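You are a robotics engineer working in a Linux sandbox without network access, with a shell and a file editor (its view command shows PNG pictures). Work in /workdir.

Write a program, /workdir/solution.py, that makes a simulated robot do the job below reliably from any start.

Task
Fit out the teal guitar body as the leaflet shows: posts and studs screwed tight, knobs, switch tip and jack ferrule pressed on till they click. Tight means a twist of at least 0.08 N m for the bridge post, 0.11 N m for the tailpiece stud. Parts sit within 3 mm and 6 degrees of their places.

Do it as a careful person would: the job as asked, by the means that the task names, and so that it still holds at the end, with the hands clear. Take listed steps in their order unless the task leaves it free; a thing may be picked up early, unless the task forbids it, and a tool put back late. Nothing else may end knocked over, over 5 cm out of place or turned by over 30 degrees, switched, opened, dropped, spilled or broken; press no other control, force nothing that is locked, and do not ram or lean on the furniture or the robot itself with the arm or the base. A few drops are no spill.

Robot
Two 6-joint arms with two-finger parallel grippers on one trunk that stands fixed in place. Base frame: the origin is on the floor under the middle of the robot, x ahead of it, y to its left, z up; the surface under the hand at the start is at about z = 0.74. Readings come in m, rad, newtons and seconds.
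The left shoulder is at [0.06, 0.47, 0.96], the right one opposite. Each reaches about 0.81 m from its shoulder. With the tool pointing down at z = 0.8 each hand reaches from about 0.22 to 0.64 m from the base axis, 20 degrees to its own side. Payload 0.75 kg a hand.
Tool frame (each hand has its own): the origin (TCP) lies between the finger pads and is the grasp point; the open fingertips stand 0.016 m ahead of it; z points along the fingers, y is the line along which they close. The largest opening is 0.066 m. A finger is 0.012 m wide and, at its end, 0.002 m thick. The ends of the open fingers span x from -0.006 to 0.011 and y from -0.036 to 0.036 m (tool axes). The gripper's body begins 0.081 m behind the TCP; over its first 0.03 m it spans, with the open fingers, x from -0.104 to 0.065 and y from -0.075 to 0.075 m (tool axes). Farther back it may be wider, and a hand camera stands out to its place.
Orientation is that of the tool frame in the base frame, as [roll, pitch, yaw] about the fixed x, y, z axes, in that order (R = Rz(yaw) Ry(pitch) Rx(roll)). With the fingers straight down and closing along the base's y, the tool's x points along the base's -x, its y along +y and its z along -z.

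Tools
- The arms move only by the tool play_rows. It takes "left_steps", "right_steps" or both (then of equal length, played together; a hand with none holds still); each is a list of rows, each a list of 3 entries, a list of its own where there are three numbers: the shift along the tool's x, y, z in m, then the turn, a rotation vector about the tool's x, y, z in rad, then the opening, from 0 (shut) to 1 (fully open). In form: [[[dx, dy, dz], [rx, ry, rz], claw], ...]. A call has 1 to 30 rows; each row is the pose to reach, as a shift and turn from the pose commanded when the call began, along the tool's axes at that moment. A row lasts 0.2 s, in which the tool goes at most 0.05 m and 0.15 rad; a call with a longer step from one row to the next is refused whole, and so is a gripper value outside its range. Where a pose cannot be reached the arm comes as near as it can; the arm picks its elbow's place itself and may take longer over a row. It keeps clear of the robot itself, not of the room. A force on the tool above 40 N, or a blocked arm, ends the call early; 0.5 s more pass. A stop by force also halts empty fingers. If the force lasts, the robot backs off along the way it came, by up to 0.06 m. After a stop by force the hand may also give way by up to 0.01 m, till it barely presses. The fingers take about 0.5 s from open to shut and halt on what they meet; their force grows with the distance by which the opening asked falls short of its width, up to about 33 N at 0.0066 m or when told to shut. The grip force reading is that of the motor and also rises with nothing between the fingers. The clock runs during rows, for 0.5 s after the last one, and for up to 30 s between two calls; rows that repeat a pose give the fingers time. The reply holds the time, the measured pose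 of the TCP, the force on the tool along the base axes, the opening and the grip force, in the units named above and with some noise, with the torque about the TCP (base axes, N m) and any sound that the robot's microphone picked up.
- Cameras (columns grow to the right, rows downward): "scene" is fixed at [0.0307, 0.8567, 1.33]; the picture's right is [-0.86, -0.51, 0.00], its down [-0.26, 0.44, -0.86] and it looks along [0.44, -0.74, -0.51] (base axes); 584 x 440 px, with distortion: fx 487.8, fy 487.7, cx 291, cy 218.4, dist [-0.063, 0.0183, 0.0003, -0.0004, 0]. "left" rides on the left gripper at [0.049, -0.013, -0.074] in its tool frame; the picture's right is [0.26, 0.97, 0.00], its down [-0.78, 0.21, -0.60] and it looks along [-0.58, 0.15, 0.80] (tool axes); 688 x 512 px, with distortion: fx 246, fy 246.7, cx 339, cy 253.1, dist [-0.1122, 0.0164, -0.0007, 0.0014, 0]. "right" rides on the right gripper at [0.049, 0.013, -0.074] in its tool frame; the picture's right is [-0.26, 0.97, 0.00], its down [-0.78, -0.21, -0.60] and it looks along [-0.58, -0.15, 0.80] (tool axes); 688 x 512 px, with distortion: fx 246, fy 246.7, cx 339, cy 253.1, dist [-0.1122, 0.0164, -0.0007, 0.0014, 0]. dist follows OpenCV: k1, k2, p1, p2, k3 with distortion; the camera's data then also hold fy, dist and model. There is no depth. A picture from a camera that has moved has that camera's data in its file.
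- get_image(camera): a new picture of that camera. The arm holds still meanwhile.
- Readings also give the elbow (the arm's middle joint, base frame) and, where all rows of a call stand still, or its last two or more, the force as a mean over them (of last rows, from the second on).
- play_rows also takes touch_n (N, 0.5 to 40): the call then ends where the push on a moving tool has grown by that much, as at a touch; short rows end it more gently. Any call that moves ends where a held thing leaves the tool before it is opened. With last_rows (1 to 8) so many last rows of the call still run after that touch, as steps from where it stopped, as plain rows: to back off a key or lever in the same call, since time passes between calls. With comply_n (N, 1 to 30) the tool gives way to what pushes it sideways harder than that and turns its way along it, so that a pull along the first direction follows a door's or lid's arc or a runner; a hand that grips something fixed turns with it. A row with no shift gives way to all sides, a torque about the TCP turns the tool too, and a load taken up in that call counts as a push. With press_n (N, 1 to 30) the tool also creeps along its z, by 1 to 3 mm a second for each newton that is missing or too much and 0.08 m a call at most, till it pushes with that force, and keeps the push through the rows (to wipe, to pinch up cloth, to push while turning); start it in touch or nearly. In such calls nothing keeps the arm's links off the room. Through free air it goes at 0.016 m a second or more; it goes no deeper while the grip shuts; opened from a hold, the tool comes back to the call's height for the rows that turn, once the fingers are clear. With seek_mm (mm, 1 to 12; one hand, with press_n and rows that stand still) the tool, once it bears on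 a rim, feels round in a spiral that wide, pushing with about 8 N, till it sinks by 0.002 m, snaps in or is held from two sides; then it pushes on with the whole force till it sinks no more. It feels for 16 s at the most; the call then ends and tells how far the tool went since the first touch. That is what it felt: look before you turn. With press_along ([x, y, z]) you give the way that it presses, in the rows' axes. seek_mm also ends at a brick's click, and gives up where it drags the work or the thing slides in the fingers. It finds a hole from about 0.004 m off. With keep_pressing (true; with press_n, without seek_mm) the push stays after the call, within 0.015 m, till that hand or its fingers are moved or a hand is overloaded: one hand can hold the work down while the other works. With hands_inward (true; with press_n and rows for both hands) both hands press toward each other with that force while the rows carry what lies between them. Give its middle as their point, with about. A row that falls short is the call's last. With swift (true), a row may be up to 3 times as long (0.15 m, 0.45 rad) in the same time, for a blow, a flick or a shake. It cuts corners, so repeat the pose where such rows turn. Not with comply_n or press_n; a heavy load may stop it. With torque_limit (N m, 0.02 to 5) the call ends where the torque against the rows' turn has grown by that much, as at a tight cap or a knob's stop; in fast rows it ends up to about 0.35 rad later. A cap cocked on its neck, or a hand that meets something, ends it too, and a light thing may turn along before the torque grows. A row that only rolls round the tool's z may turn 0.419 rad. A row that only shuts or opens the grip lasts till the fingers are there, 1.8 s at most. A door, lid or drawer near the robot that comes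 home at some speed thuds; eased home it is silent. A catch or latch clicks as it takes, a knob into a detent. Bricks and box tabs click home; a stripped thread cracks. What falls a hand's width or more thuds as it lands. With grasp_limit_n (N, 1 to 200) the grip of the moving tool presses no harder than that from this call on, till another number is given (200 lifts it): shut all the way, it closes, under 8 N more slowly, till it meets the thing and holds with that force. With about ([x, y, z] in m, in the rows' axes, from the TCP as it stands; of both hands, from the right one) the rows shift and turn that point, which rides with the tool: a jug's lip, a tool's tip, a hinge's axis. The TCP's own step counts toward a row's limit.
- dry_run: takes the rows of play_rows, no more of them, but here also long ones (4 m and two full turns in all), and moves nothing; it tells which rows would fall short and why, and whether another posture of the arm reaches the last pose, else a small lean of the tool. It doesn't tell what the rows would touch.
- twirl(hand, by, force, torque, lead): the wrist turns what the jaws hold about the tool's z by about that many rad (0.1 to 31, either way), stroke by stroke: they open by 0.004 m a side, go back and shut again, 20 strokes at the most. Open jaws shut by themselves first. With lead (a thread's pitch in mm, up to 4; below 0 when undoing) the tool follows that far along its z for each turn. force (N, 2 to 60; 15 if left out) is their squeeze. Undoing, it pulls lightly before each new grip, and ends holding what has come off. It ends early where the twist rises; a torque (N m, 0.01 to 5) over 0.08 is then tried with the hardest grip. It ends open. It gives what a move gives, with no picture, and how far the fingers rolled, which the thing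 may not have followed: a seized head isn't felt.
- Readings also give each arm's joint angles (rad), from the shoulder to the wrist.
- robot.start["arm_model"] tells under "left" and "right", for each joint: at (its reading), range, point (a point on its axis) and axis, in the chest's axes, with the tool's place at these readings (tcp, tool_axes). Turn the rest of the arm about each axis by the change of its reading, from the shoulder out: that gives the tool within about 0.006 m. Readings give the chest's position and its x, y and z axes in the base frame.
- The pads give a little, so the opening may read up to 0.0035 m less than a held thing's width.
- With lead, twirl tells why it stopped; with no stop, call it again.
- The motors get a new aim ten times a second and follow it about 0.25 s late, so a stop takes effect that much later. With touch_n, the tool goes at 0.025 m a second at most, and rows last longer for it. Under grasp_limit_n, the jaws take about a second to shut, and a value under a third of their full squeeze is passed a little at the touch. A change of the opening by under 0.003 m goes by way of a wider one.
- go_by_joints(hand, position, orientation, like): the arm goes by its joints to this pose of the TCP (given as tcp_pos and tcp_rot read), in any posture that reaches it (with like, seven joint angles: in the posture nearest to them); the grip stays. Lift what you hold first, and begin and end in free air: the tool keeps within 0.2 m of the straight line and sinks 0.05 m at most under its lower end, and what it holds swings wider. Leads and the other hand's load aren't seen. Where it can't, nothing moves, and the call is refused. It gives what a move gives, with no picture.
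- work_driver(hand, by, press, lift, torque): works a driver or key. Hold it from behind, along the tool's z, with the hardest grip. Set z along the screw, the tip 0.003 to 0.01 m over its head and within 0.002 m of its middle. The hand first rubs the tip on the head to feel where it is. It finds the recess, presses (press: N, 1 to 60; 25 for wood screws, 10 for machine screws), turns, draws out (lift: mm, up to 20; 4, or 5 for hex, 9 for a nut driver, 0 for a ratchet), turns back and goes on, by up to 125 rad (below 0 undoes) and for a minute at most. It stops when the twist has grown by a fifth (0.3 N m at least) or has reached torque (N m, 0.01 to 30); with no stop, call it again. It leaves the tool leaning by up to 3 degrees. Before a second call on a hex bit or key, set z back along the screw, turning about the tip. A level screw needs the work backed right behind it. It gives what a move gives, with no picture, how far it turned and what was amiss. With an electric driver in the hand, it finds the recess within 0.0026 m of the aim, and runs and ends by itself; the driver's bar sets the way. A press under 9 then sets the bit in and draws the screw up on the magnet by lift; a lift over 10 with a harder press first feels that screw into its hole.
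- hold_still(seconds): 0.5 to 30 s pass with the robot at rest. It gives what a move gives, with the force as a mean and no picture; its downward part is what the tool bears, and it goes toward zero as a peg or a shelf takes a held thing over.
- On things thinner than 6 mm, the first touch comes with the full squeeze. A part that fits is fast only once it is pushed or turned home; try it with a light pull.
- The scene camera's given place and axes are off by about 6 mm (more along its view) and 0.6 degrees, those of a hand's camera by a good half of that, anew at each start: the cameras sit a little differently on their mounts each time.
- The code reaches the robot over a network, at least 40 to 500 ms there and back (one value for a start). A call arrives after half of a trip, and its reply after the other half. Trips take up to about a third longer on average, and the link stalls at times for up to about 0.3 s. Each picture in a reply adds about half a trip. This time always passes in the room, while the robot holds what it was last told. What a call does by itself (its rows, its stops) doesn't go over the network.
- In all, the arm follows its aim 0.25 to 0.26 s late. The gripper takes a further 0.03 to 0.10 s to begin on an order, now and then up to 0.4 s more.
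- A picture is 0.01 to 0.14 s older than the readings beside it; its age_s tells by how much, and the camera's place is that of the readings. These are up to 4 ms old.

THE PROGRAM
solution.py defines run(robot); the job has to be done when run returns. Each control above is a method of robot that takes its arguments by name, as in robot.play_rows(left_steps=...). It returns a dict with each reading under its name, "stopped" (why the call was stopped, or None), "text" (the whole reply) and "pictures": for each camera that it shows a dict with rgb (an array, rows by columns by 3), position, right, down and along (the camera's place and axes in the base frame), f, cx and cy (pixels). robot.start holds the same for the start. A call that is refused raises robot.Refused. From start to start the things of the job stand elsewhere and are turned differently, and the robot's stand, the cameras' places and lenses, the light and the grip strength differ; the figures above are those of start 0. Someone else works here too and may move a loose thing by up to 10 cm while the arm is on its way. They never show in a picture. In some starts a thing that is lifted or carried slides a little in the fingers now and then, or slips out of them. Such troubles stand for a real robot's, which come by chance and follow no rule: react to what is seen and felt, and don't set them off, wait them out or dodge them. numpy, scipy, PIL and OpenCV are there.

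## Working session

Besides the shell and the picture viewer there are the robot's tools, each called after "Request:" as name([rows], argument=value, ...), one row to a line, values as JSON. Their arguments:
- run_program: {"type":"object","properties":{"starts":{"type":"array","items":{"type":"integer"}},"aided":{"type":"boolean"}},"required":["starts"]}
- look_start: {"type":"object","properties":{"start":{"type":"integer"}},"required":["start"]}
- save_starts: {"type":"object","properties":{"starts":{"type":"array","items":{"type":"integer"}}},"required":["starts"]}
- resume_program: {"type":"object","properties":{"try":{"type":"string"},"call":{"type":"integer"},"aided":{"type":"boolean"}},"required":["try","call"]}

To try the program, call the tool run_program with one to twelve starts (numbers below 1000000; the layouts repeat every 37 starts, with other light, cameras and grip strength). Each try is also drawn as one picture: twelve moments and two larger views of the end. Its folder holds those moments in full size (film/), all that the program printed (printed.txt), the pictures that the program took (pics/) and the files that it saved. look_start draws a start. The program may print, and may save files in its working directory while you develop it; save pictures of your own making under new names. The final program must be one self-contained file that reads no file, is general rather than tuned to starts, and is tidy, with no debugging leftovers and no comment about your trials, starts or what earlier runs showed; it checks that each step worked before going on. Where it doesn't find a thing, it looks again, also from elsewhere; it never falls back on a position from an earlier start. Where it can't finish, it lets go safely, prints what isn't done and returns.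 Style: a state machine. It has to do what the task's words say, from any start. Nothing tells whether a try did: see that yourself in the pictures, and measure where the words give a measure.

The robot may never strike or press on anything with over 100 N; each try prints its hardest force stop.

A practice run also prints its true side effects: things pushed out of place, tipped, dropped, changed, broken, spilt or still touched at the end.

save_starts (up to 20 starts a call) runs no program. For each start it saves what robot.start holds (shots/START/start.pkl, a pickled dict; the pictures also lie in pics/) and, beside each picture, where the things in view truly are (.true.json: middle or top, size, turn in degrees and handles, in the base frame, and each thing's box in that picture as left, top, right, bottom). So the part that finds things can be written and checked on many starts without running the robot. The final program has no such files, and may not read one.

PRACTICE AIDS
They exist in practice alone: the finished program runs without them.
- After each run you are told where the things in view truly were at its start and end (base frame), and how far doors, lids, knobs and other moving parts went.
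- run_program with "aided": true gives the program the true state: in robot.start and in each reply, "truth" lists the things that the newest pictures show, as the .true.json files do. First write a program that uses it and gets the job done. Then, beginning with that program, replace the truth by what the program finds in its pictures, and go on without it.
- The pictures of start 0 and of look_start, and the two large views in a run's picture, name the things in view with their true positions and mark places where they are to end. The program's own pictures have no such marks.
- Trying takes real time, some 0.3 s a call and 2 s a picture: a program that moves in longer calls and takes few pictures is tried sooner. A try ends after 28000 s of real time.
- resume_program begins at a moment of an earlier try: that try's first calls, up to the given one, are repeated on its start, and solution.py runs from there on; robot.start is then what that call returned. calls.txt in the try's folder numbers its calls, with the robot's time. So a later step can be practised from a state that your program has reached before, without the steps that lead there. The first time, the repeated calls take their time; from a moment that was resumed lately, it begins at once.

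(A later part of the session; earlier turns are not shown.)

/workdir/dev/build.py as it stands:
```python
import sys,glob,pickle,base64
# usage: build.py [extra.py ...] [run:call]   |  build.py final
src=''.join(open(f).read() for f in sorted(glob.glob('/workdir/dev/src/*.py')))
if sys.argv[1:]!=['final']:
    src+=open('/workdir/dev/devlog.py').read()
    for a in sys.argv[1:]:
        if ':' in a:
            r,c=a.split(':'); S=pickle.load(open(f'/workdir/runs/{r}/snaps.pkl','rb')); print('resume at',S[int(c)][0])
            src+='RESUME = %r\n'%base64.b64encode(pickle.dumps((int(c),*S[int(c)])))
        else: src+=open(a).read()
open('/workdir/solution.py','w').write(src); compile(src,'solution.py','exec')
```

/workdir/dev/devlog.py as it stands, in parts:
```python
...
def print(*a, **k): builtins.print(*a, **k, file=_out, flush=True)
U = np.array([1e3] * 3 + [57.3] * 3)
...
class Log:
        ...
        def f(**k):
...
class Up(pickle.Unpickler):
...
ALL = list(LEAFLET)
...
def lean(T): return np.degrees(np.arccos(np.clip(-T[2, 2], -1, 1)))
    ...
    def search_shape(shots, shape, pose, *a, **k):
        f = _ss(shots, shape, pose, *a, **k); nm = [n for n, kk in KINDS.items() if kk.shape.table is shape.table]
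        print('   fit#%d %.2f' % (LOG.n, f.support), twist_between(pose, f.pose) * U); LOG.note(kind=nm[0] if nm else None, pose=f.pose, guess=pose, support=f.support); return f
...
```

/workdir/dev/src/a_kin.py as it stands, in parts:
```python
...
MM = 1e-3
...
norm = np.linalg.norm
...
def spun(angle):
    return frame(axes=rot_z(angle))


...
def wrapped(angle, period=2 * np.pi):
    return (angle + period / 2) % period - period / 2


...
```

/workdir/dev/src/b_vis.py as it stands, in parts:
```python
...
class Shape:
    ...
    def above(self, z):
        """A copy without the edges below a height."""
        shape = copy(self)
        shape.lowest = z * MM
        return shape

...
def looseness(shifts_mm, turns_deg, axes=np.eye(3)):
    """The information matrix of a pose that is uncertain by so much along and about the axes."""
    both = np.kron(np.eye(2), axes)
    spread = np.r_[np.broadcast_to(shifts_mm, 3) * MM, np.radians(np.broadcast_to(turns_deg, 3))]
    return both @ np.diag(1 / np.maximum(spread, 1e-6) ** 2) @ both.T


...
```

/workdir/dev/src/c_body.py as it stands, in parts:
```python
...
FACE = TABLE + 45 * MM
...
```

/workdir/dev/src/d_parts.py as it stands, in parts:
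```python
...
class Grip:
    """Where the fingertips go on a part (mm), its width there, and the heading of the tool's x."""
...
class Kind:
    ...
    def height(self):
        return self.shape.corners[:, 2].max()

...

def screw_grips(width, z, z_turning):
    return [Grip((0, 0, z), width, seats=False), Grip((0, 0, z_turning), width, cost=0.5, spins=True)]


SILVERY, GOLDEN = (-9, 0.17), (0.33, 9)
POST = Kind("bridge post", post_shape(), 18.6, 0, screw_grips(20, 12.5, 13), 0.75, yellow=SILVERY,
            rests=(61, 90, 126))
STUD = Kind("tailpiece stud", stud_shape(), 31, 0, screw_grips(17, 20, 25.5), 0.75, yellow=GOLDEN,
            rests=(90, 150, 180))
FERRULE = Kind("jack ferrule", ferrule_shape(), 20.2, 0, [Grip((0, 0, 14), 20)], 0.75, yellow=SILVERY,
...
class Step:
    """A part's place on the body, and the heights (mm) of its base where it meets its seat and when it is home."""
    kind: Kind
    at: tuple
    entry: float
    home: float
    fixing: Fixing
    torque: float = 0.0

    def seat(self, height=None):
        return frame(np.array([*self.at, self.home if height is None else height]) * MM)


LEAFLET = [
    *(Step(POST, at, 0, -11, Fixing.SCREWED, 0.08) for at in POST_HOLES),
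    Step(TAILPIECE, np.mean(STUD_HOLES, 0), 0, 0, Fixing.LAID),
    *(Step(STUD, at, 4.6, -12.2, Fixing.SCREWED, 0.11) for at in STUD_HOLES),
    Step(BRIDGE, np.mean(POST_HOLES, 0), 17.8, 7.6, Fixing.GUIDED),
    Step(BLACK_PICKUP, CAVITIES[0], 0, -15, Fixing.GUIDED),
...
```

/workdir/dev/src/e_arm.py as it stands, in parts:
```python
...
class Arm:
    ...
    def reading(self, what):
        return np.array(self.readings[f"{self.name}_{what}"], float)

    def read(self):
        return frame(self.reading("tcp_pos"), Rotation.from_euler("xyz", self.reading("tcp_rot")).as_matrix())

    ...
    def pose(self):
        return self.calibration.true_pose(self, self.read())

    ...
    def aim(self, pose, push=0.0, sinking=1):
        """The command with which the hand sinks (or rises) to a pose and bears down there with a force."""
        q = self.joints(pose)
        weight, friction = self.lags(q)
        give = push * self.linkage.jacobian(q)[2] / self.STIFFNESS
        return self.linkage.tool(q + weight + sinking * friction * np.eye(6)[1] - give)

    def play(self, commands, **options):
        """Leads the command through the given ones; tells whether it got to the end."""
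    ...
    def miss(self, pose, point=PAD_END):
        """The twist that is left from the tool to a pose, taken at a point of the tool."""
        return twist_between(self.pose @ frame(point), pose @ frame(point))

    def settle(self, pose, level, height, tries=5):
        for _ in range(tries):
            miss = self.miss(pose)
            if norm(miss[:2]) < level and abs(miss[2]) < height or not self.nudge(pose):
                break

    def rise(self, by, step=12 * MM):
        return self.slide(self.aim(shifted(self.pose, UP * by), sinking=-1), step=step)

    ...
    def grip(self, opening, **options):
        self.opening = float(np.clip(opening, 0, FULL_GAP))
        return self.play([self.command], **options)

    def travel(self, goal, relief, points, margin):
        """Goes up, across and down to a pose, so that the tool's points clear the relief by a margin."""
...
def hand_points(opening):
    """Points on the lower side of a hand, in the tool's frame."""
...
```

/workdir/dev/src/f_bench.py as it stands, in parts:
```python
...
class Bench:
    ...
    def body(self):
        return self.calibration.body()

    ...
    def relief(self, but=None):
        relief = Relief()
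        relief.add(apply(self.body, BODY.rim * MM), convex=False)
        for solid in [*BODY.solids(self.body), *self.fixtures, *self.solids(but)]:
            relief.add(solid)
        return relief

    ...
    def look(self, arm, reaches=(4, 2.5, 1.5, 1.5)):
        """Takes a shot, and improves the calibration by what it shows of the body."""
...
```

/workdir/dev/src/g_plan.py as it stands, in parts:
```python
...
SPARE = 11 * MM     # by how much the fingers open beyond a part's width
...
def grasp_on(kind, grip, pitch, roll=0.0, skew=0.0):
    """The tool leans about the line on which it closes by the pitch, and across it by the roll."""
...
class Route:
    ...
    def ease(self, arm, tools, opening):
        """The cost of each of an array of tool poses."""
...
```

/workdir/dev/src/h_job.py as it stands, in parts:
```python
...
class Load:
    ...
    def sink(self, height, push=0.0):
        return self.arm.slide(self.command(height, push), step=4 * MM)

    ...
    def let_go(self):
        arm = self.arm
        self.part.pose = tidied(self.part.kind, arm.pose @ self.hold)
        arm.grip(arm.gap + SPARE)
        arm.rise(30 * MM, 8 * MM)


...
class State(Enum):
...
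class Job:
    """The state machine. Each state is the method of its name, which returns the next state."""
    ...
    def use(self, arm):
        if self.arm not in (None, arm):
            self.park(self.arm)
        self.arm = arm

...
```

```bash
cd /workdir/dev; python3 - <<'E'
s=open('src/d_parts.py').read()
s=s.replace('''def screw_grips(width, z, z_turning):
    return [Grip((0, 0, z), width, seats=False), Grip((0, 0, z_turning), width, cost=0.5, spins=True)]


''','')
s=s.replace("screw_grips(20, 12.5, 13), 0.75, yellow=SILVERY,\n            rests=(61","[Grip((0, 0, 12.5), 19)], 0.75, yellow=SILVERY, rests=(61")
s=s.replace("screw_grips(17, 20, 25.5), 0.75, yellow=GOLDEN,\n            rests","[Grip((0, 0, 20), 17)], 0.75, yellow=GOLDEN, rests")
s=s.replace("    torque: float = 0.0\n","    torque: float = 0.0\n    turning: Grip = None\n")
s=s.replace("Fixing.SCREWED, 0.08)","Fixing.SCREWED, 0.08, Grip((0, 0, 13), 19, spins=True))").replace("Fixing.SCREWED, 0.11)","Fixing.SCREWED, 0.11, Grip((0, 0, 25.5), 17, spins=True))")
open('src/d_parts.py','w').write(s)
s=open('src/g_plan.py').read()
s=s.rstrip('\n')+'''

    def stroke(self, pose, grip):
        """The arm, the grasp and the falling angles with which a screw at a pose is best turned clockwise."""
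        angles, options = -np.arange(0, 4 * np.pi, np.pi / 24), []
        turns = np.array([spun(angle) for angle in angles])
        for arm, pitch in product(self.bench.arms, np.radians(np.arange(-32, 33, 4))):
            grasp = grasp_on(self.kind, grip, pitch)
            fine = self.ease(arm, pose @ turns @ grasp.tool, grasp.width + SPARE) < self.HOPELESS
            for first, last in np.flatnonzero(np.diff(np.r_[0, fine, 0])).reshape(-1, 2):
                options.append((min(last - first, 16) - 25 * abs(pitch), arm, grasp, angles[first:last]))
        return max(options, key=lambda option: option[0])[1:]


'''
open('src/g_plan.py','w').write(s)
E
cat > y2.py <<'E'
def truth(job):
    r = LOG.get_image(camera=job.arm.name); c = (job.bench.body @ job.step.seat())[:2, 3]
    T = [t for t in r.get('truth') or [] if t['name'] == job.step.kind.name and norm(np.array(t['middle'][:2]) - c) < .03]
    return T and {k: v for k, v in T[0].items() if k not in ('name', 'size', 'box', 'in_picture')}
def screw(self):
    step, load, b = self.step, self.load, self.bench
    load.sink(-7, 1); load.let_go(); h = load.height() - 30
    S = b.look(self.arm); f = search_shape([S], step.kind.shape.above(6), b.body @ step.seat(-5), looseness((.3, .3, 2), 2), .7); h = (f.pose[2, 3] - FACE) / MM; print('   height', h, truth(self))
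    a, g, ang = self.route.stroke(b.body @ step.seat(), step.turning); self.use(a); print('   stroke', a.name, lean(g.tool), np.degrees(ang[[0, -1]]))
    if len(ang) > 25: ang = ang[(len(ang) - 25) // 2:][:25]
    tool = lambda t, dz=0: b.body @ step.seat(h + dz) @ spun(t) @ g.tool
    a.opening = g.width + SPARE; a.travel(tool(ang[0], 22), b.relief(), hand_points(a.opening), .015); b.look(a); a.settle(tool(ang[0]), .0008, .001)
    hard = 0
    for k in range(16):
        F = (12, 12, 12, 20, 200, 200)[hard]
        off = a.miss(tool(ang[0]))[:3]; a.grip(0, grasp_limit_n=F); o = []
        for part in np.array_split(ang[1:], 3):
            a.play([a.aim(tool(t), 1) for t in part]); o.append('%s T%.2f F%s' % (-a.miss(tool(part[-1]))[[0, 1, 2, 5]] * U[:4], a.reading('wrist_torque')[2], a.reading('contact_force').round().astype(int)))
        a.grip(g.width + SPARE, grasp_limit_n=200); tr = truth(self); print('    S', k, F, ' '.join(o), tr)
        if tr:
            h = (tr['middle'][2] - FACE - step.kind.height / 2) / MM; turn = [v for kk, v in tr.items() if 'turn' in kk][0]
            if k and abs(wrapped(np.radians(turn - last))) < .3 or hard: hard += 1
            last = turn
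        if hard > 5: break
        a.play([a.aim(tool(t)) for t in ang[::-1][1:]])
    a.rise(.03)
    return State.VERIFY
Job.screw = screw
_sv = Job.survey
def survey(self):
    r = _sv(self); y = self.bench.body[1, 3]
    LEAFLET[:] = [ALL[i] for i in (0, 2, 3)] if abs(y - .125) < .01 or y < .029 else ALL[6:]
    return r
Job.survey = survey
E
python3 build.py y2.py
```

```text
(no output)
```

Request:
run_program(starts=[5,8,1,2,3], aided=true)

```text
start 5: the program ran to its end; ended at 117 s after 71 calls; force stops 0; side effects: none; picture: runs/013_start5/film.png
truly, at the start (base frame, m): neck pickup middle [0.337, -0.193, 0.752], turned -91.0 degrees; pickup ring middle [0.578, -0.443, 0.744], turned -137.0 degrees; bridge pickup middle [0.723, -0.279, 0.752], turned 140.0 degrees; pickup ring middle [0.449, -0.194, 0.744], turned 93.0 degrees; guitar bridge middle [0.342, -0.297, 0.746], turned -12.0 degrees; tailpiece middle [0.325, -0.401, 0.746], turned 65.0 degrees; white pickguard middle [0.589, 0.431, 0.758], turned -91.0 degrees; switch washer middle [0.515, 0.488, 0.757], turned -91.0 degrees; bridge post middle [0.467, -0.301, 0.754], turned -109.0 degrees; tailpiece stud middle [0.492, -0.237, 0.755], turned 17.0 degrees; bridge post middle [0.286, -0.339, 0.754], turned 117.0 degrees; tailpiece stud middle [0.392, -0.311, 0.755], turned 44.0 degrees; volume knob middle [0.267, 0.166, 0.747], turned -99.0 degrees; volume knob middle [0.298, 0.401, 0.747], turned -133.0 degrees; tone knob middle [0.409, 0.565, 0.747], turned -150.0 degrees; tone knob middle [0.433, 0.517, 0.747], turned -12.0 degrees
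truly, at the end (base frame, m): neck pickup middle [0.337, -0.193, 0.752], turned -91.0 degrees; pickup ring middle [0.578, -0.443, 0.744], turned -137.0 degrees; bridge pickup middle [0.723, -0.279, 0.752], turned 140.0 degrees; pickup ring middle [0.449, -0.194, 0.744], turned 93.0 degrees; guitar bridge middle [0.342, -0.297, 0.746], turned -12.0 degrees; tailpiece middle [0.325, -0.401, 0.746], turned 65.0 degrees; white pickguard middle [0.589, 0.431, 0.758], turned -91.0 degrees; switch washer middle [0.515, 0.488, 0.757], turned -91.0 degrees; bridge post middle [0.5, 0.128, 0.793], turned -36.0 degrees; tailpiece stud middle [0.492, -0.237, 0.755], turned 17.0 degrees; bridge post middle [0.286, -0.339, 0.754], turned 117.0 degrees; tailpiece stud middle [0.392, -0.311, 0.755], turned 44.0 degrees; volume knob middle [0.267, 0.166, 0.747], turned -99.0 degrees; volume knob middle [0.298, 0.401, 0.747], turned -133.0 degrees; tone knob middle [0.409, 0.565, 0.747], turned -150.0 degrees; tone knob middle [0.433, 0.517, 0.747], turned -12.0 degrees
                                                                                                  ~~~~~^^^^^^
  File "solution.py", line 1846, in truth
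    T = [t for t in r.get('truth') or [] if t['name'] == job.step.kind.name and norm(np.array(t['middle'][:2]) - c) < .03]
                                                                                              ~^^^^^^^^^^
KeyError: 'middle'

calls 71 pics 22 sim 116 wall 162 cpu 40 left [0, 2, 3]

start 8: the program ran to its end; ended at 93 s after 53 calls; force stops 0; side effects: none; picture: runs/013_start8/film.png
truly, at the start (base frame, m): neck pickup middle [0.32, -0.287, 0.752], turned 83.0 degrees; pickup ring middle [0.478, -0.294, 0.744], turned -79.0 degrees; bridge pickup middle [0.346, -0.373, 0.752], turned 40.0 degrees; pickup ring middle [0.364, -0.53, 0.744], turned -120.0 degrees; guitar bridge middle [0.344, -0.443, 0.746], turned -83.0 degrees; tailpiece middle [0.625, -0.539, 0.746], turned -37.0 degrees; white pickguard middle [0.573, 0.325, 0.758], turned -90.0 degrees; switch washer middle [0.498, 0.38, 0.757], turned -90.0 degrees; bridge post middle [0.449, -0.445, 0.754], turned 1.0 degrees; tailpiece stud middle [0.518, -0.508, 0.755], turned 180.0 degrees; bridge post middle [0.513, -0.404, 0.754], turned 34.0 degrees; tailpiece stud middle [0.339, -0.522, 0.757], turned 105.0 degrees; volume knob middle [0.398, 0.297, 0.747], turned 52.0 degrees; volume knob middle [0.418, 0.359, 0.747], turned -102.0 degrees; tone knob middle [0.544, 0.457, 0.747], turned -20.0 degrees; tone knob middle [0.316, 0.393, 0.747], turned 114.0 degrees
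truly, at the end (base frame, m): neck pickup middle [0.32, -0.287, 0.752], turned 83.0 degrees; pickup ring middle [0.478, -0.294, 0.744], turned -79.0 degrees; bridge pickup middle [0.346, -0.373, 0.752], turned 40.0 degrees; pickup ring middle [0.364, -0.53, 0.744], turned -120.0 degrees; guitar bridge middle [0.344, -0.443, 0.746], turned -83.0 degrees; white pickguard middle [0.573, 0.325, 0.758], turned -90.0 degrees; switch washer middle [0.498, 0.38, 0.757], turned -90.0 degrees; bridge post middle [0.449, -0.445, 0.754], turned 1.0 degrees; tailpiece stud middle [0.518, -0.508, 0.755], turned 180.0 degrees; bridge post middle [0.505, 0.033, 0.793], turned 122.0 degrees; tailpiece stud middle [0.339, -0.522, 0.757], turned 105.0 degrees; volume knob middle [0.398, 0.297, 0.747], turned 52.0 degrees; volume knob middle [0.418, 0.359, 0.747], turned -102.0 degrees; tone knob middle [0.544, 0.457, 0.747], turned -20.0 degrees; tone knob middle [0.316, 0.393, 0.747], turned 114.0 degrees; switch tip middle [0.458, 0.33, 0.749], turned 44.0 degrees
                                                                                                  ~~~~~^^^^^^
  File "solution.py", line 1846, in truth
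    T = [t for t in r.get('truth') or [] if t['name'] == job.step.kind.name and norm(np.array(t['middle'][:2]) - c) < .03]
                                                                                              ~^^^^^^^^^^
KeyError: 'middle'

calls 53 pics 20 sim 92 wall 172 cpu 39 left [0, 2, 3]

start 1: the program ran to its end; ended at 505 s after 333 calls; force stops 0; side effects: none; picture: runs/013_start1/film.png
truly, at the start (base frame, m): neck pickup middle [0.297, -0.235, 0.752], turned 84.0 degrees; pickup ring middle [0.463, -0.239, 0.744], turned 95.0 degrees; bridge pickup middle [0.346, -0.377, 0.752], turned -130.0 degrees; pickup ring middle [0.594, -0.491, 0.744], turned 118.0 degrees; guitar bridge middle [0.48, -0.307, 0.746], turned 89.0 degrees; tailpiece middle [0.461, -0.4, 0.746], turned -84.0 degrees; white pickguard middle [0.573, 0.375, 0.758], turned -90.0 degrees; switch washer middle [0.498, 0.43, 0.757], turned -90.0 degrees; bridge post middle [0.681, -0.251, 0.754], turned -51.0 degrees; tailpiece stud middle [0.684, -0.434, 0.755], turned 138.0 degrees; bridge post middle [0.643, -0.366, 0.754], turned -3.0 degrees; tailpiece stud middle [0.474, -0.353, 0.755], turned -178.0 degrees; volume knob middle [0.638, 0.322, 0.747], turned -92.0 degrees; volume knob middle [0.544, 0.521, 0.747], turned 54.0 degrees; tone knob middle [0.406, 0.32, 0.747], turned -138.0 degrees; tone knob middle [0.401, 0.46, 0.747], turned 130.0 degrees
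truly, at the end (base frame, m): neck pickup middle [0.462, -0.059, 0.782], turned 90.0 degrees; pickup ring middle [0.462, 0.026, 0.788], turned -91.0 degrees; bridge pickup middle [0.461, 0.025, 0.782], turned 90.0 degrees; pickup ring middle [0.462, -0.059, 0.788], turned 90.0 degrees; guitar bridge middle [0.48, -0.307, 0.746], turned 89.0 degrees; tailpiece middle [0.461, -0.4, 0.746], turned -84.0 degrees; white pickguard middle [0.389, -0.026, 0.785], turned -90.0 degrees; switch washer middle [0.498, 0.43, 0.757], turned -90.0 degrees; bridge post middle [0.681, -0.251, 0.754], turned -51.0 degrees; tailpiece stud middle [0.684, -0.434, 0.755], turned 138.0 degrees; bridge post middle [0.643, -0.366, 0.754], turned -3.0 degrees; tailpiece stud middle [0.474, -0.353, 0.755], turned -178.0 degrees; volume knob middle [0.638, 0.322, 0.747], turned -92.0 degrees; volume knob middle [0.544, 0.521, 0.747], turned 54.0 degrees; tone knob middle [0.406, 0.32, 0.747], turned -138.0 degrees; tone knob middle [0.401, 0.46, 0.747], turned 130.0 degrees
calls 333 pics 67 sim 505 wall 850 cpu 63 left [12, 13, 14, 15, 16, 17]

start 2: the program ran to its end; ended at 368 s after 226 calls; force stops 0; side effects: none; picture: runs/013_start2/film.png
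truly, at the start (base frame, m): neck pickup middle [0.491, -0.147, 0.752], turned -87.0 degrees; pickup ring middle [0.676, -0.304, 0.744], turned 160.0 degrees; bridge pickup middle [0.318, -0.186, 0.752], turned 123.0 degrees; pickup ring middle [0.583, -0.377, 0.744], turned -161.0 degrees; guitar bridge middle [0.356, -0.299, 0.746], turned -157.0 degrees; tailpiece middle [0.453, -0.271, 0.746], turned 45.0 degrees; white pickguard middle [0.549, 0.48, 0.758], turned -81.0 degrees; switch washer middle [0.465, 0.522, 0.757], turned -81.0 degrees; bridge post middle [0.449, -0.378, 0.754], turned -89.0 degrees; tailpiece stud middle [0.409, -0.385, 0.755], turned 148.0 degrees; bridge post middle [0.629, -0.263, 0.754], turned -65.0 degrees; tailpiece stud middle [0.515, -0.238, 0.749], turned -179.0 degrees; volume knob middle [0.388, 0.44, 0.747], turned 10.0 degrees; volume knob middle [0.292, 0.376, 0.747], turned -10.0 degrees; tone knob middle [0.4, 0.535, 0.747], turned 106.0 degrees; switch tip middle [0.631, 0.432, 0.749], turned -73.0 degrees
truly, at the end (base frame, m): neck pickup middle [0.462, 0.04, 0.782], turned 90.0 degrees; pickup ring middle [0.464, 0.124, 0.788], turned -90.0 degrees; bridge pickup middle [0.464, 0.124, 0.782], turned -90.0 degrees; pickup ring middle [0.463, 0.04, 0.788], turned 90.0 degrees; guitar bridge middle [0.356, -0.299, 0.746], turned -157.0 degrees; tailpiece middle [0.453, -0.271, 0.746], turned 45.0 degrees; white pickguard middle [0.549, 0.48, 0.758], turned -81.0 degrees; switch washer middle [0.465, 0.522, 0.757], turned -81.0 degrees; bridge post middle [0.449, -0.378, 0.754], turned -89.0 degrees; tailpiece stud middle [0.409, -0.385, 0.755], turned 148.0 degrees; bridge post middle [0.629, -0.263, 0.754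], turned -65.0 degrees; tailpiece stud middle [0.515, -0.238, 0.749], turned -179.0 degrees; volume knob middle [0.388, 0.44, 0.747], turned 10.0 degrees; volume knob middle [0.292, 0.376, 0.747], turned -10.0 degrees; tone knob middle [0.4, 0.535, 0.747], turned 106.0 degrees; tone knob middle [0.637, 0.629, 0.747], turned 3.0 degrees
calls 226 pics 60 sim 368 wall 539 cpu 104 left [10, 11, 12, 13, 14, 15, 16, 17]

start 3: the program ran to its end; ended at 312 s after 216 calls; force stops 0; side effects: none; picture: runs/013_start3/film.png
truly, at the start (base frame, m): neck pickup middle [0.365, -0.327, 0.752], turned 101.0 degrees; pickup ring middle [0.681, -0.279, 0.744], turned 86.0 degrees; bridge pickup middle [0.379, -0.526, 0.752], turned 79.0 degrees; pickup ring middle [0.476, -0.389, 0.744], turned 104.0 degrees; guitar bridge middle [0.347, -0.436, 0.746], turned 55.0 degrees; tailpiece middle [0.522, -0.51, 0.746], turned -141.0 degrees; white pickguard middle [0.576, 0.306, 0.758], turned -89.0 degrees; switch washer middle [0.499, 0.36, 0.757], turned -89.0 degrees; bridge post middle [0.637, -0.331, 0.754], turned -84.0 degrees; tailpiece stud middle [0.73, -0.455, 0.755], turned -171.0 degrees; bridge post middle [0.521, -0.288, 0.754], turned 129.0 degrees; tailpiece stud middle [0.449, -0.303, 0.755], turned -88.0 degrees; volume knob middle [0.313, 0.229, 0.747], turned 102.0 degrees; volume knob middle [0.361, 0.295, 0.747], turned 141.0 degrees; tone knob middle [0.406, 0.293, 0.747], turned 172.0 degrees; tone knob middle [0.374, 0.346, 0.747], turned -26.0 degrees
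truly, at the end (base frame, m): neck pickup middle [0.464, -0.109, 0.782], turned 90.0 degrees; pickup ring middle [0.463, -0.025, 0.788], turned 90.0 degrees; bridge pickup middle [0.463, -0.025, 0.782], turned -90.0 degrees; pickup ring middle [0.464, -0.109, 0.788], turned 90.0 degrees; guitar bridge middle [0.347, -0.436, 0.746], turned 55.0 degrees; tailpiece middle [0.522, -0.51, 0.746], turned -141.0 degrees; white pickguard middle [0.39, -0.077, 0.785], turned -90.0 degrees; switch washer middle [0.499, 0.36, 0.757], turned -89.0 degrees; bridge post middle [0.637, -0.331, 0.754], turned -84.0 degrees; tailpiece stud middle [0.73, -0.455, 0.755], turned -171.0 degrees; bridge post middle [0.521, -0.288, 0.754], turned 129.0 degrees; tailpiece stud middle [0.449, -0.303, 0.755], turned -88.0 degrees; volume knob middle [0.313, 0.229, 0.747], turned 102.0 degrees; volume knob middle [0.361, 0.295, 0.747], turned 141.0 degrees; tone knob middle [0.406, 0.293, 0.747], turned 172.0 degrees; tone knob middle [0.374, 0.346, 0.747], turned -26.0 degrees
calls 216 pics 60 sim 312 wall 487 cpu 59 left [12, 13, 14, 15, 16, 17]
```

```bash
cd /workdir/runs; python3 -c "
import json;print(json.load(open('/workdir/shots/5/pics/000_right.true.json'))[0] if 1 else 0)" 2>&1 | cut -c1-400; sed -n '/STEP 6/,$p' 013_start1/out.txt | grep -v "PLAN\|APPROACH\|TAKE\|CARRY\|cal#" | cut -c1-150 | awk '/sink|stir/{n++; if(n>9) next} /STEP/{n=0} {print}' | head -150
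```

```text
Traceback (most recent call last):
  File "<string>", line 2, in <module>
    import json;print(json.load(open('/workdir/shots/5/pics/000_right.true.json'))[0] if 1 else 0)
                      ~~~~~~~~~~~~~~~~~~~~~~~~~~~~~~~~~~~~~~~~~~~~~~~~~~~~~~~~~~~~^^^
KeyError: 0
STEP 6 black pickup #34 t51
   plan right cost 2.9 gcost 0.0 lean 24 seats 1 [-0.  -1.2 19.5] places 31
    travel#35 [-1.2  0.3 -0.9] gap 62.0
   fit#36 0.84 [ 0.3  0.7  1.6  0.1  0.2 -0.4]
    settle#37 [0.6 1.1 0. ]
    settle#39 [0.  0.1 0.8]
    gap 37.4 30.9
   dest 0 [462.3  29.7 770. ] tilt 0 lean 24 cost 1.8 + 0.0 stretch 0.589
    travel#42 [1.  0.4 2.6] gap 37.4
   fit#43 0.78 [ 0.2 -0.2 -0.4  0.1 -0.8 -0.2]
 INSERT #43 t93
    sink[5.] [-2.3 -0.   0.2 -0.2] F [ -8 -12  -1]
    sink[2.] [-0.9  0.   0.5 -0.2] F [ -8 -13   0]
    stir[ 0.  -3.   0.8  1. ] [-0.3 -0.9 -5.5  0.2] F [-2 -5  0]
    sink[-15.   2.] [ -0.3  -1.  -12.3   0.1] F [-5 -8  4]
    stir[-15.  -14.1   0.8   1. ] [  0.2   0.  -13.3   0. ] F [-1 -2  3]
    stir[-13.3 -14.1   1.6   2. ] [  0.3   0.1 -13.2  -0.2] F [-6 -8  3]
    stir[-13.3 -14.1   2.4   3. ] [  0.3  -0.  -13.4  -0.1] F [4 8 8]
 VERIFY #52 t108
   fit#54 0.64 [ 2.6 -0.5  4.1  0.6 -6.3  0.1]
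  VERDICT 0.64 [ 2.6 -0.5  4.1  0.6 -6.3  0.1]
STEP 7 silver pickup #54 t109
   plan right cost 0.3 gcost 0.0 lean 4 seats 1 [ 0.   0.2 17.8] places 31
    travel#55 [ 0.  -0.3  0.1] gap 64.4
   fit#56 0.71 [ 1.4  0.7 -0.5  0.2 -0.8  0.4]
    settle#57 [-0.2 -0.7 -0.6]
    settle#58 [-0.1 -0.2  0.3]
    gap 37.4 30.4
   dest 0 [463.1 -55.2 770. ] tilt 0 lean 4 cost 0.1 + 0.0 stretch 0.572
    travel#60 [2.  0.3 0.6] gap 37.4
   fit#61 0.79 [-0.9 -0.   1.9 -1.1  1.9 -0.8]
 INSERT #61 t124
    sink[5.] [-1.4 -0.2 -2.  -0.2] F [ 9 11  3]
    sink[2.] [-1.4 -0.1 -1.9  0. ] F [ 1  1 -2]
    stir[ 0.  -3.   0.8  1. ] [-1.  -0.2 -2.4  0.2] F [-1  0  3]
    sink[-15.   2.] [ 1.1  0.4 -6.3  0.2] F [0 0 6]
    stir[-15.  -14.1   0.8   1. ] [ 2.5  0.4 -7.9 -0. ] F [-5 -6  4]
    stir[-13.3 -14.1   1.6   2. ] [ 2.5  0.2 -8.  -0.2] F [-1 -2  6]
    stir[-13.3 -14.1   2.4   3. ] [ 2.5 -0.  -8.1 -0.4] F [8 7 8]
 VERIFY #70 t140
   fit#72 0.78 [ 1.2  0.   0.1  0.5 -0.8  0.7]
  VERDICT 0.78 [ 1.2  0.   0.1  0.5 -0.8  0.7]
STEP 8 pickup ring #72 t141
   plan right cost 3.0 gcost 0.0 lean 24 seats 1 [-0.  -1.2  4. ] places 31
    travel#73 [-2.3  0.8 -1.5] gap 64.4
   fit#74 0.87 [ 0.4  0.5 -0.4  0.3 -0.1 -0.1]
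    settle#75 [-0.6 -0.2 -0. ]
    settle#76 [-0.8 -0.2 -0.5]
    gap 45.9 31.0
   dest 0 [462.7  29.7 785. ] tilt 0 lean 24 cost 2.0 + 0.0 stretch 0.590
    travel#79 [ 0.6 -0.5 -0.8] gap 45.9
   fit#80 0.89 [-0.1  0.1  0.5 -0.1  0.1  0. ]
 INSERT #80 t157
    sink[14.5] [ 0.4  0.7 16.8  0. ] F [1 1 2]
    sink[11.5] [ 0.4  0.6 12.4 -0. ] F [0 1 3]
    stir[9.5 6.5 0.8 1. ] [-1.3 -1.5  2.4 -0. ] F [-6 -7  2]
    sink[0. 2.] [-0.4 -0.7 -0.1 -0.1] F [0 3 6]
 VERIFY #86 t166
   fit#88 0.91 [-0.3 -0.5 -0.2 -0.8 -0.2 -0.1]
  VERDICT 0.91 [-0.3 -0.5 -0.2 -0.8 -0.2 -0.1]
STEP 9 pickup ring #88 t167
   plan right cost 0.4 gcost 0.0 lean 4 seats 1 [0.  0.2 2.3] places 31
    travel#89 [ 0.3  1.7 -0.8] gap 65.9
   fit#90 0.87 [-0.1  0.1  0.4  0.3  0.2  0.1]
    settle#91 [0.5 1.8 0.8]
    settle#92 [ 0.7 -0.5  0.1]
    gap 45.9 31.2
   dest 0 [463.1 -55.  785. ] tilt 0 lean 4 cost 0.3 + 0.0 stretch 0.573
    travel#94 [ 1.9 -1.3  1.7] gap 45.9
   fit#95 0.81 [ 0.  -0.   0.5  0.6  0.2 -0.1]
 INSERT #95 t183
    sink[14.5] [-1.3  1.  14.1 -0.3] F [-4 -3  2]
    sink[11.5] [-1.2  0.8 11.7  0.1] F [-4 -4  2]
    stir[9.5 6.5 0.8 1. ] [ 0.1 -0.6  4.7  0.1] F [1 1 2]
    sink[0. 2.] [0.5 0.  0.2 0.2] F [-7 -6  4]
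 VERIFY #101 t193
   fit#103 0.83 [0.3 0.3 0.3 0.7 0.5 0.2]
  VERDICT 0.83 [0.3 0.3 0.3 0.7 0.5 0.2]
STEP 10 pickguard #103 t194
   plan left cost 0.4 gcost 0.0 lean 4 seats 1 [-10.4   4.   -0.3] places 61
    travel#106 [-1.3  1.1 -3.2] gap 63.0
   fit#107 0.85 [ 1.   4.6  0.4 -0.4  0.2  0.2]
    settle#109 [-0.4 -1.4  2. ]
    settle#114 [3.2 0.4 2.1]
    gap 38.4 30.8
   dest 0 [390.5 -22.6 785. ] tilt 0 lean 4 cost 31.3 + 0.0 stretch 0.580
    travel#116 [ 0.3  1.5 -2.6] gap 38.4
   fit#117 0.74 [ 0.1  0.5  0.3 -0.6  0.2  0.2]
 INSERT #117 t215
    sink[10.9] [-0.4  1.6  9.  -0. ] F [-8 12  1]
    sink[7.9] [ 0.3  0.5  7.5 -0. ] F [-8 13  0]
    stir[5.9 2.9 0.8 1. ] [ 0.2 -0.7  4.2  0.1] F [-10  13   4]
    stir[3.7 2.9 1.6 2. ] [ 0.4 -1.1  4.2 -0. ] F [ 4 -6 10]
    sink[21.9] [-2.4  0.8  6.9  0.6] F [ 0 -2 -5]
    sink[10.9] [-1.7  0.8  5.3  0.1] F [ 5 -9  1]
    sink[7.9] [-1.7  0.8  5.3  0.1] F [-4  6 -1]
    stir[5.9 2.9 0.8 1. ] [-0.3 -0.5  5.6 -0.3] F [ 3 -4  1]
    stir[3.7 2.9 1.6 2. ] [-0.3 -0.1  4.6 -0.2] F [ 1 -2  4]
   dest 0 [390.5 -22.6 785. ] tilt 0 lean 3 cost 32.3 + 0.0 stretch 0.582
    travel#128 [ 0.8 -0.4  7.7] gap 38.4
   fit#129 0.78 [ 0.1 -0.2 -0.   1.1  0.   0.4]
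 INSERT #129 t233
   dest 0 [390.5 -22.6 785. ] tilt 0 lean 4 cost 32.3 + 0.0 stretch 0.578
    travel#140 [-2.  -0.3 -0.7] gap 38.4
   fit#141 0.74 [-0.1 -0.1 -0.  -1.4 -0.4  0.4]
 INSERT #141 t251
   dest 0 [390.5 -22.6 785. ] tilt 0 lean 3 cost 32.4 + 0.0 stretch 0.583
    travel#152 [ 1.4 -1.1  1.8] gap 38.4
   fit#153 0.78 [ 0.  -0.   0.3 -1.   0.4  0.1]
 INSERT #153 t269
   dest 0 [390.5 -22.6 785. ] tilt 0 lean 2 cost 32.0 + 0.0 stretch 0.586
    travel#164 [ 2.  -1.4  8. ] gap 38.4
   fit#165 0.79 [ 0.1 -0.3  0.2 -1.   0.2  0.1]
 INSERT #165 t287
   dest 0 [390.5 -22.6 785. ] tilt 0 lean 1 cost 26.9 + 0.0 stretch 0.588
    travel#176 [ 0.5 -0.5  4.9] gap 38.4
   fit#177 0.81 [ 0.  -0.   0.3 -1.2  1.1 -0. ]
 INSERT #177 t306
   dest 0 [390.5 -22.6 785. ] tilt 0 lean 1 cost 32.7 + 0.0 stretch 0.589
    travel#188 [ 1.3 -2.   7.6] gap 38.4
   fit#189 0.79 [-0.1 -0.   0.1 -1.1 -0.9 -0.1]
 INSERT #189 t324
   dest 0 [390.5 -22.6 785. ] tilt 0 lean 1 cost 23.3 + 0.0 stretch 0.594
    travel#200 [ 0.9 -0.9  9.7] gap 38.4
   fit#201 0.82 [ 0.   0.1  0.1 -0.8  0.  -0. ]
 INSERT #201 t342
   dest 56 [516. 144. 785.] tilt 0 lean 2 cost 22.5 + 4.2 stretch 0.562
    travel#212 [-0.4  1.5 -1.8] gap 38.4
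   fit#213 0.76 [ 0.1 -0.  -0.1 -0.5 -0.3 -0. ]
 SET_DOWN #213 t362
   plan left cost 0.2 gcost 0.0 lean 4 seats 1 [-10.4   4.   -0.3] places 61
    travel#221 [-0.8 -0.   3.7] gap 63.3
   fit#222 0.82 [ 0.  -0.4 -0.2 -0.4 -0.5  0.2]
    settle#223 [-0.3  0.2 -3.2]
    settle#228 [-1.3  1.5 -1.9]
    gap 38.5 31.0
   dest 0 [390.3 -22.4 785. ] tilt 0 lean 4 cost 0.2 + 0.0 stretch 0.579
    travel#230 [-0.3  2.6 -3.2] gap 38.5
   fit#231 0.72 [ 0.3 -0.2  0.  -0.5  1.5  0.2]
 INSERT #231 t382
   dest 0 [390.3 -22.4 785. ] tilt 0 lean 4 cost 0.2 + 0.0 stretch 0.577
    travel#242 [ 0.1 -0.5  4.7] gap 38.4
   fit#243 0.78 [ 0.  -0.4  0.6 -5.3  0.   0.2]
 INSERT #243 t400
 VERIFY #254 t416
   fit#256 0.79 [ 0.4 -0.4 -0.4 -0.4  0.5  0.3]
  VERDICT 0.79 [ 0.4 -0.4 -0.4 -0.4  0.5  0.3]
STEP 11 jack ferrule #256 t417
   plan left cost 0.0 gcost 0.0 lean 0 seats 1 [ 0.  0. 14.] places 11
    travel#257 [-2.   0.7 -2.6] gap 44.4
```

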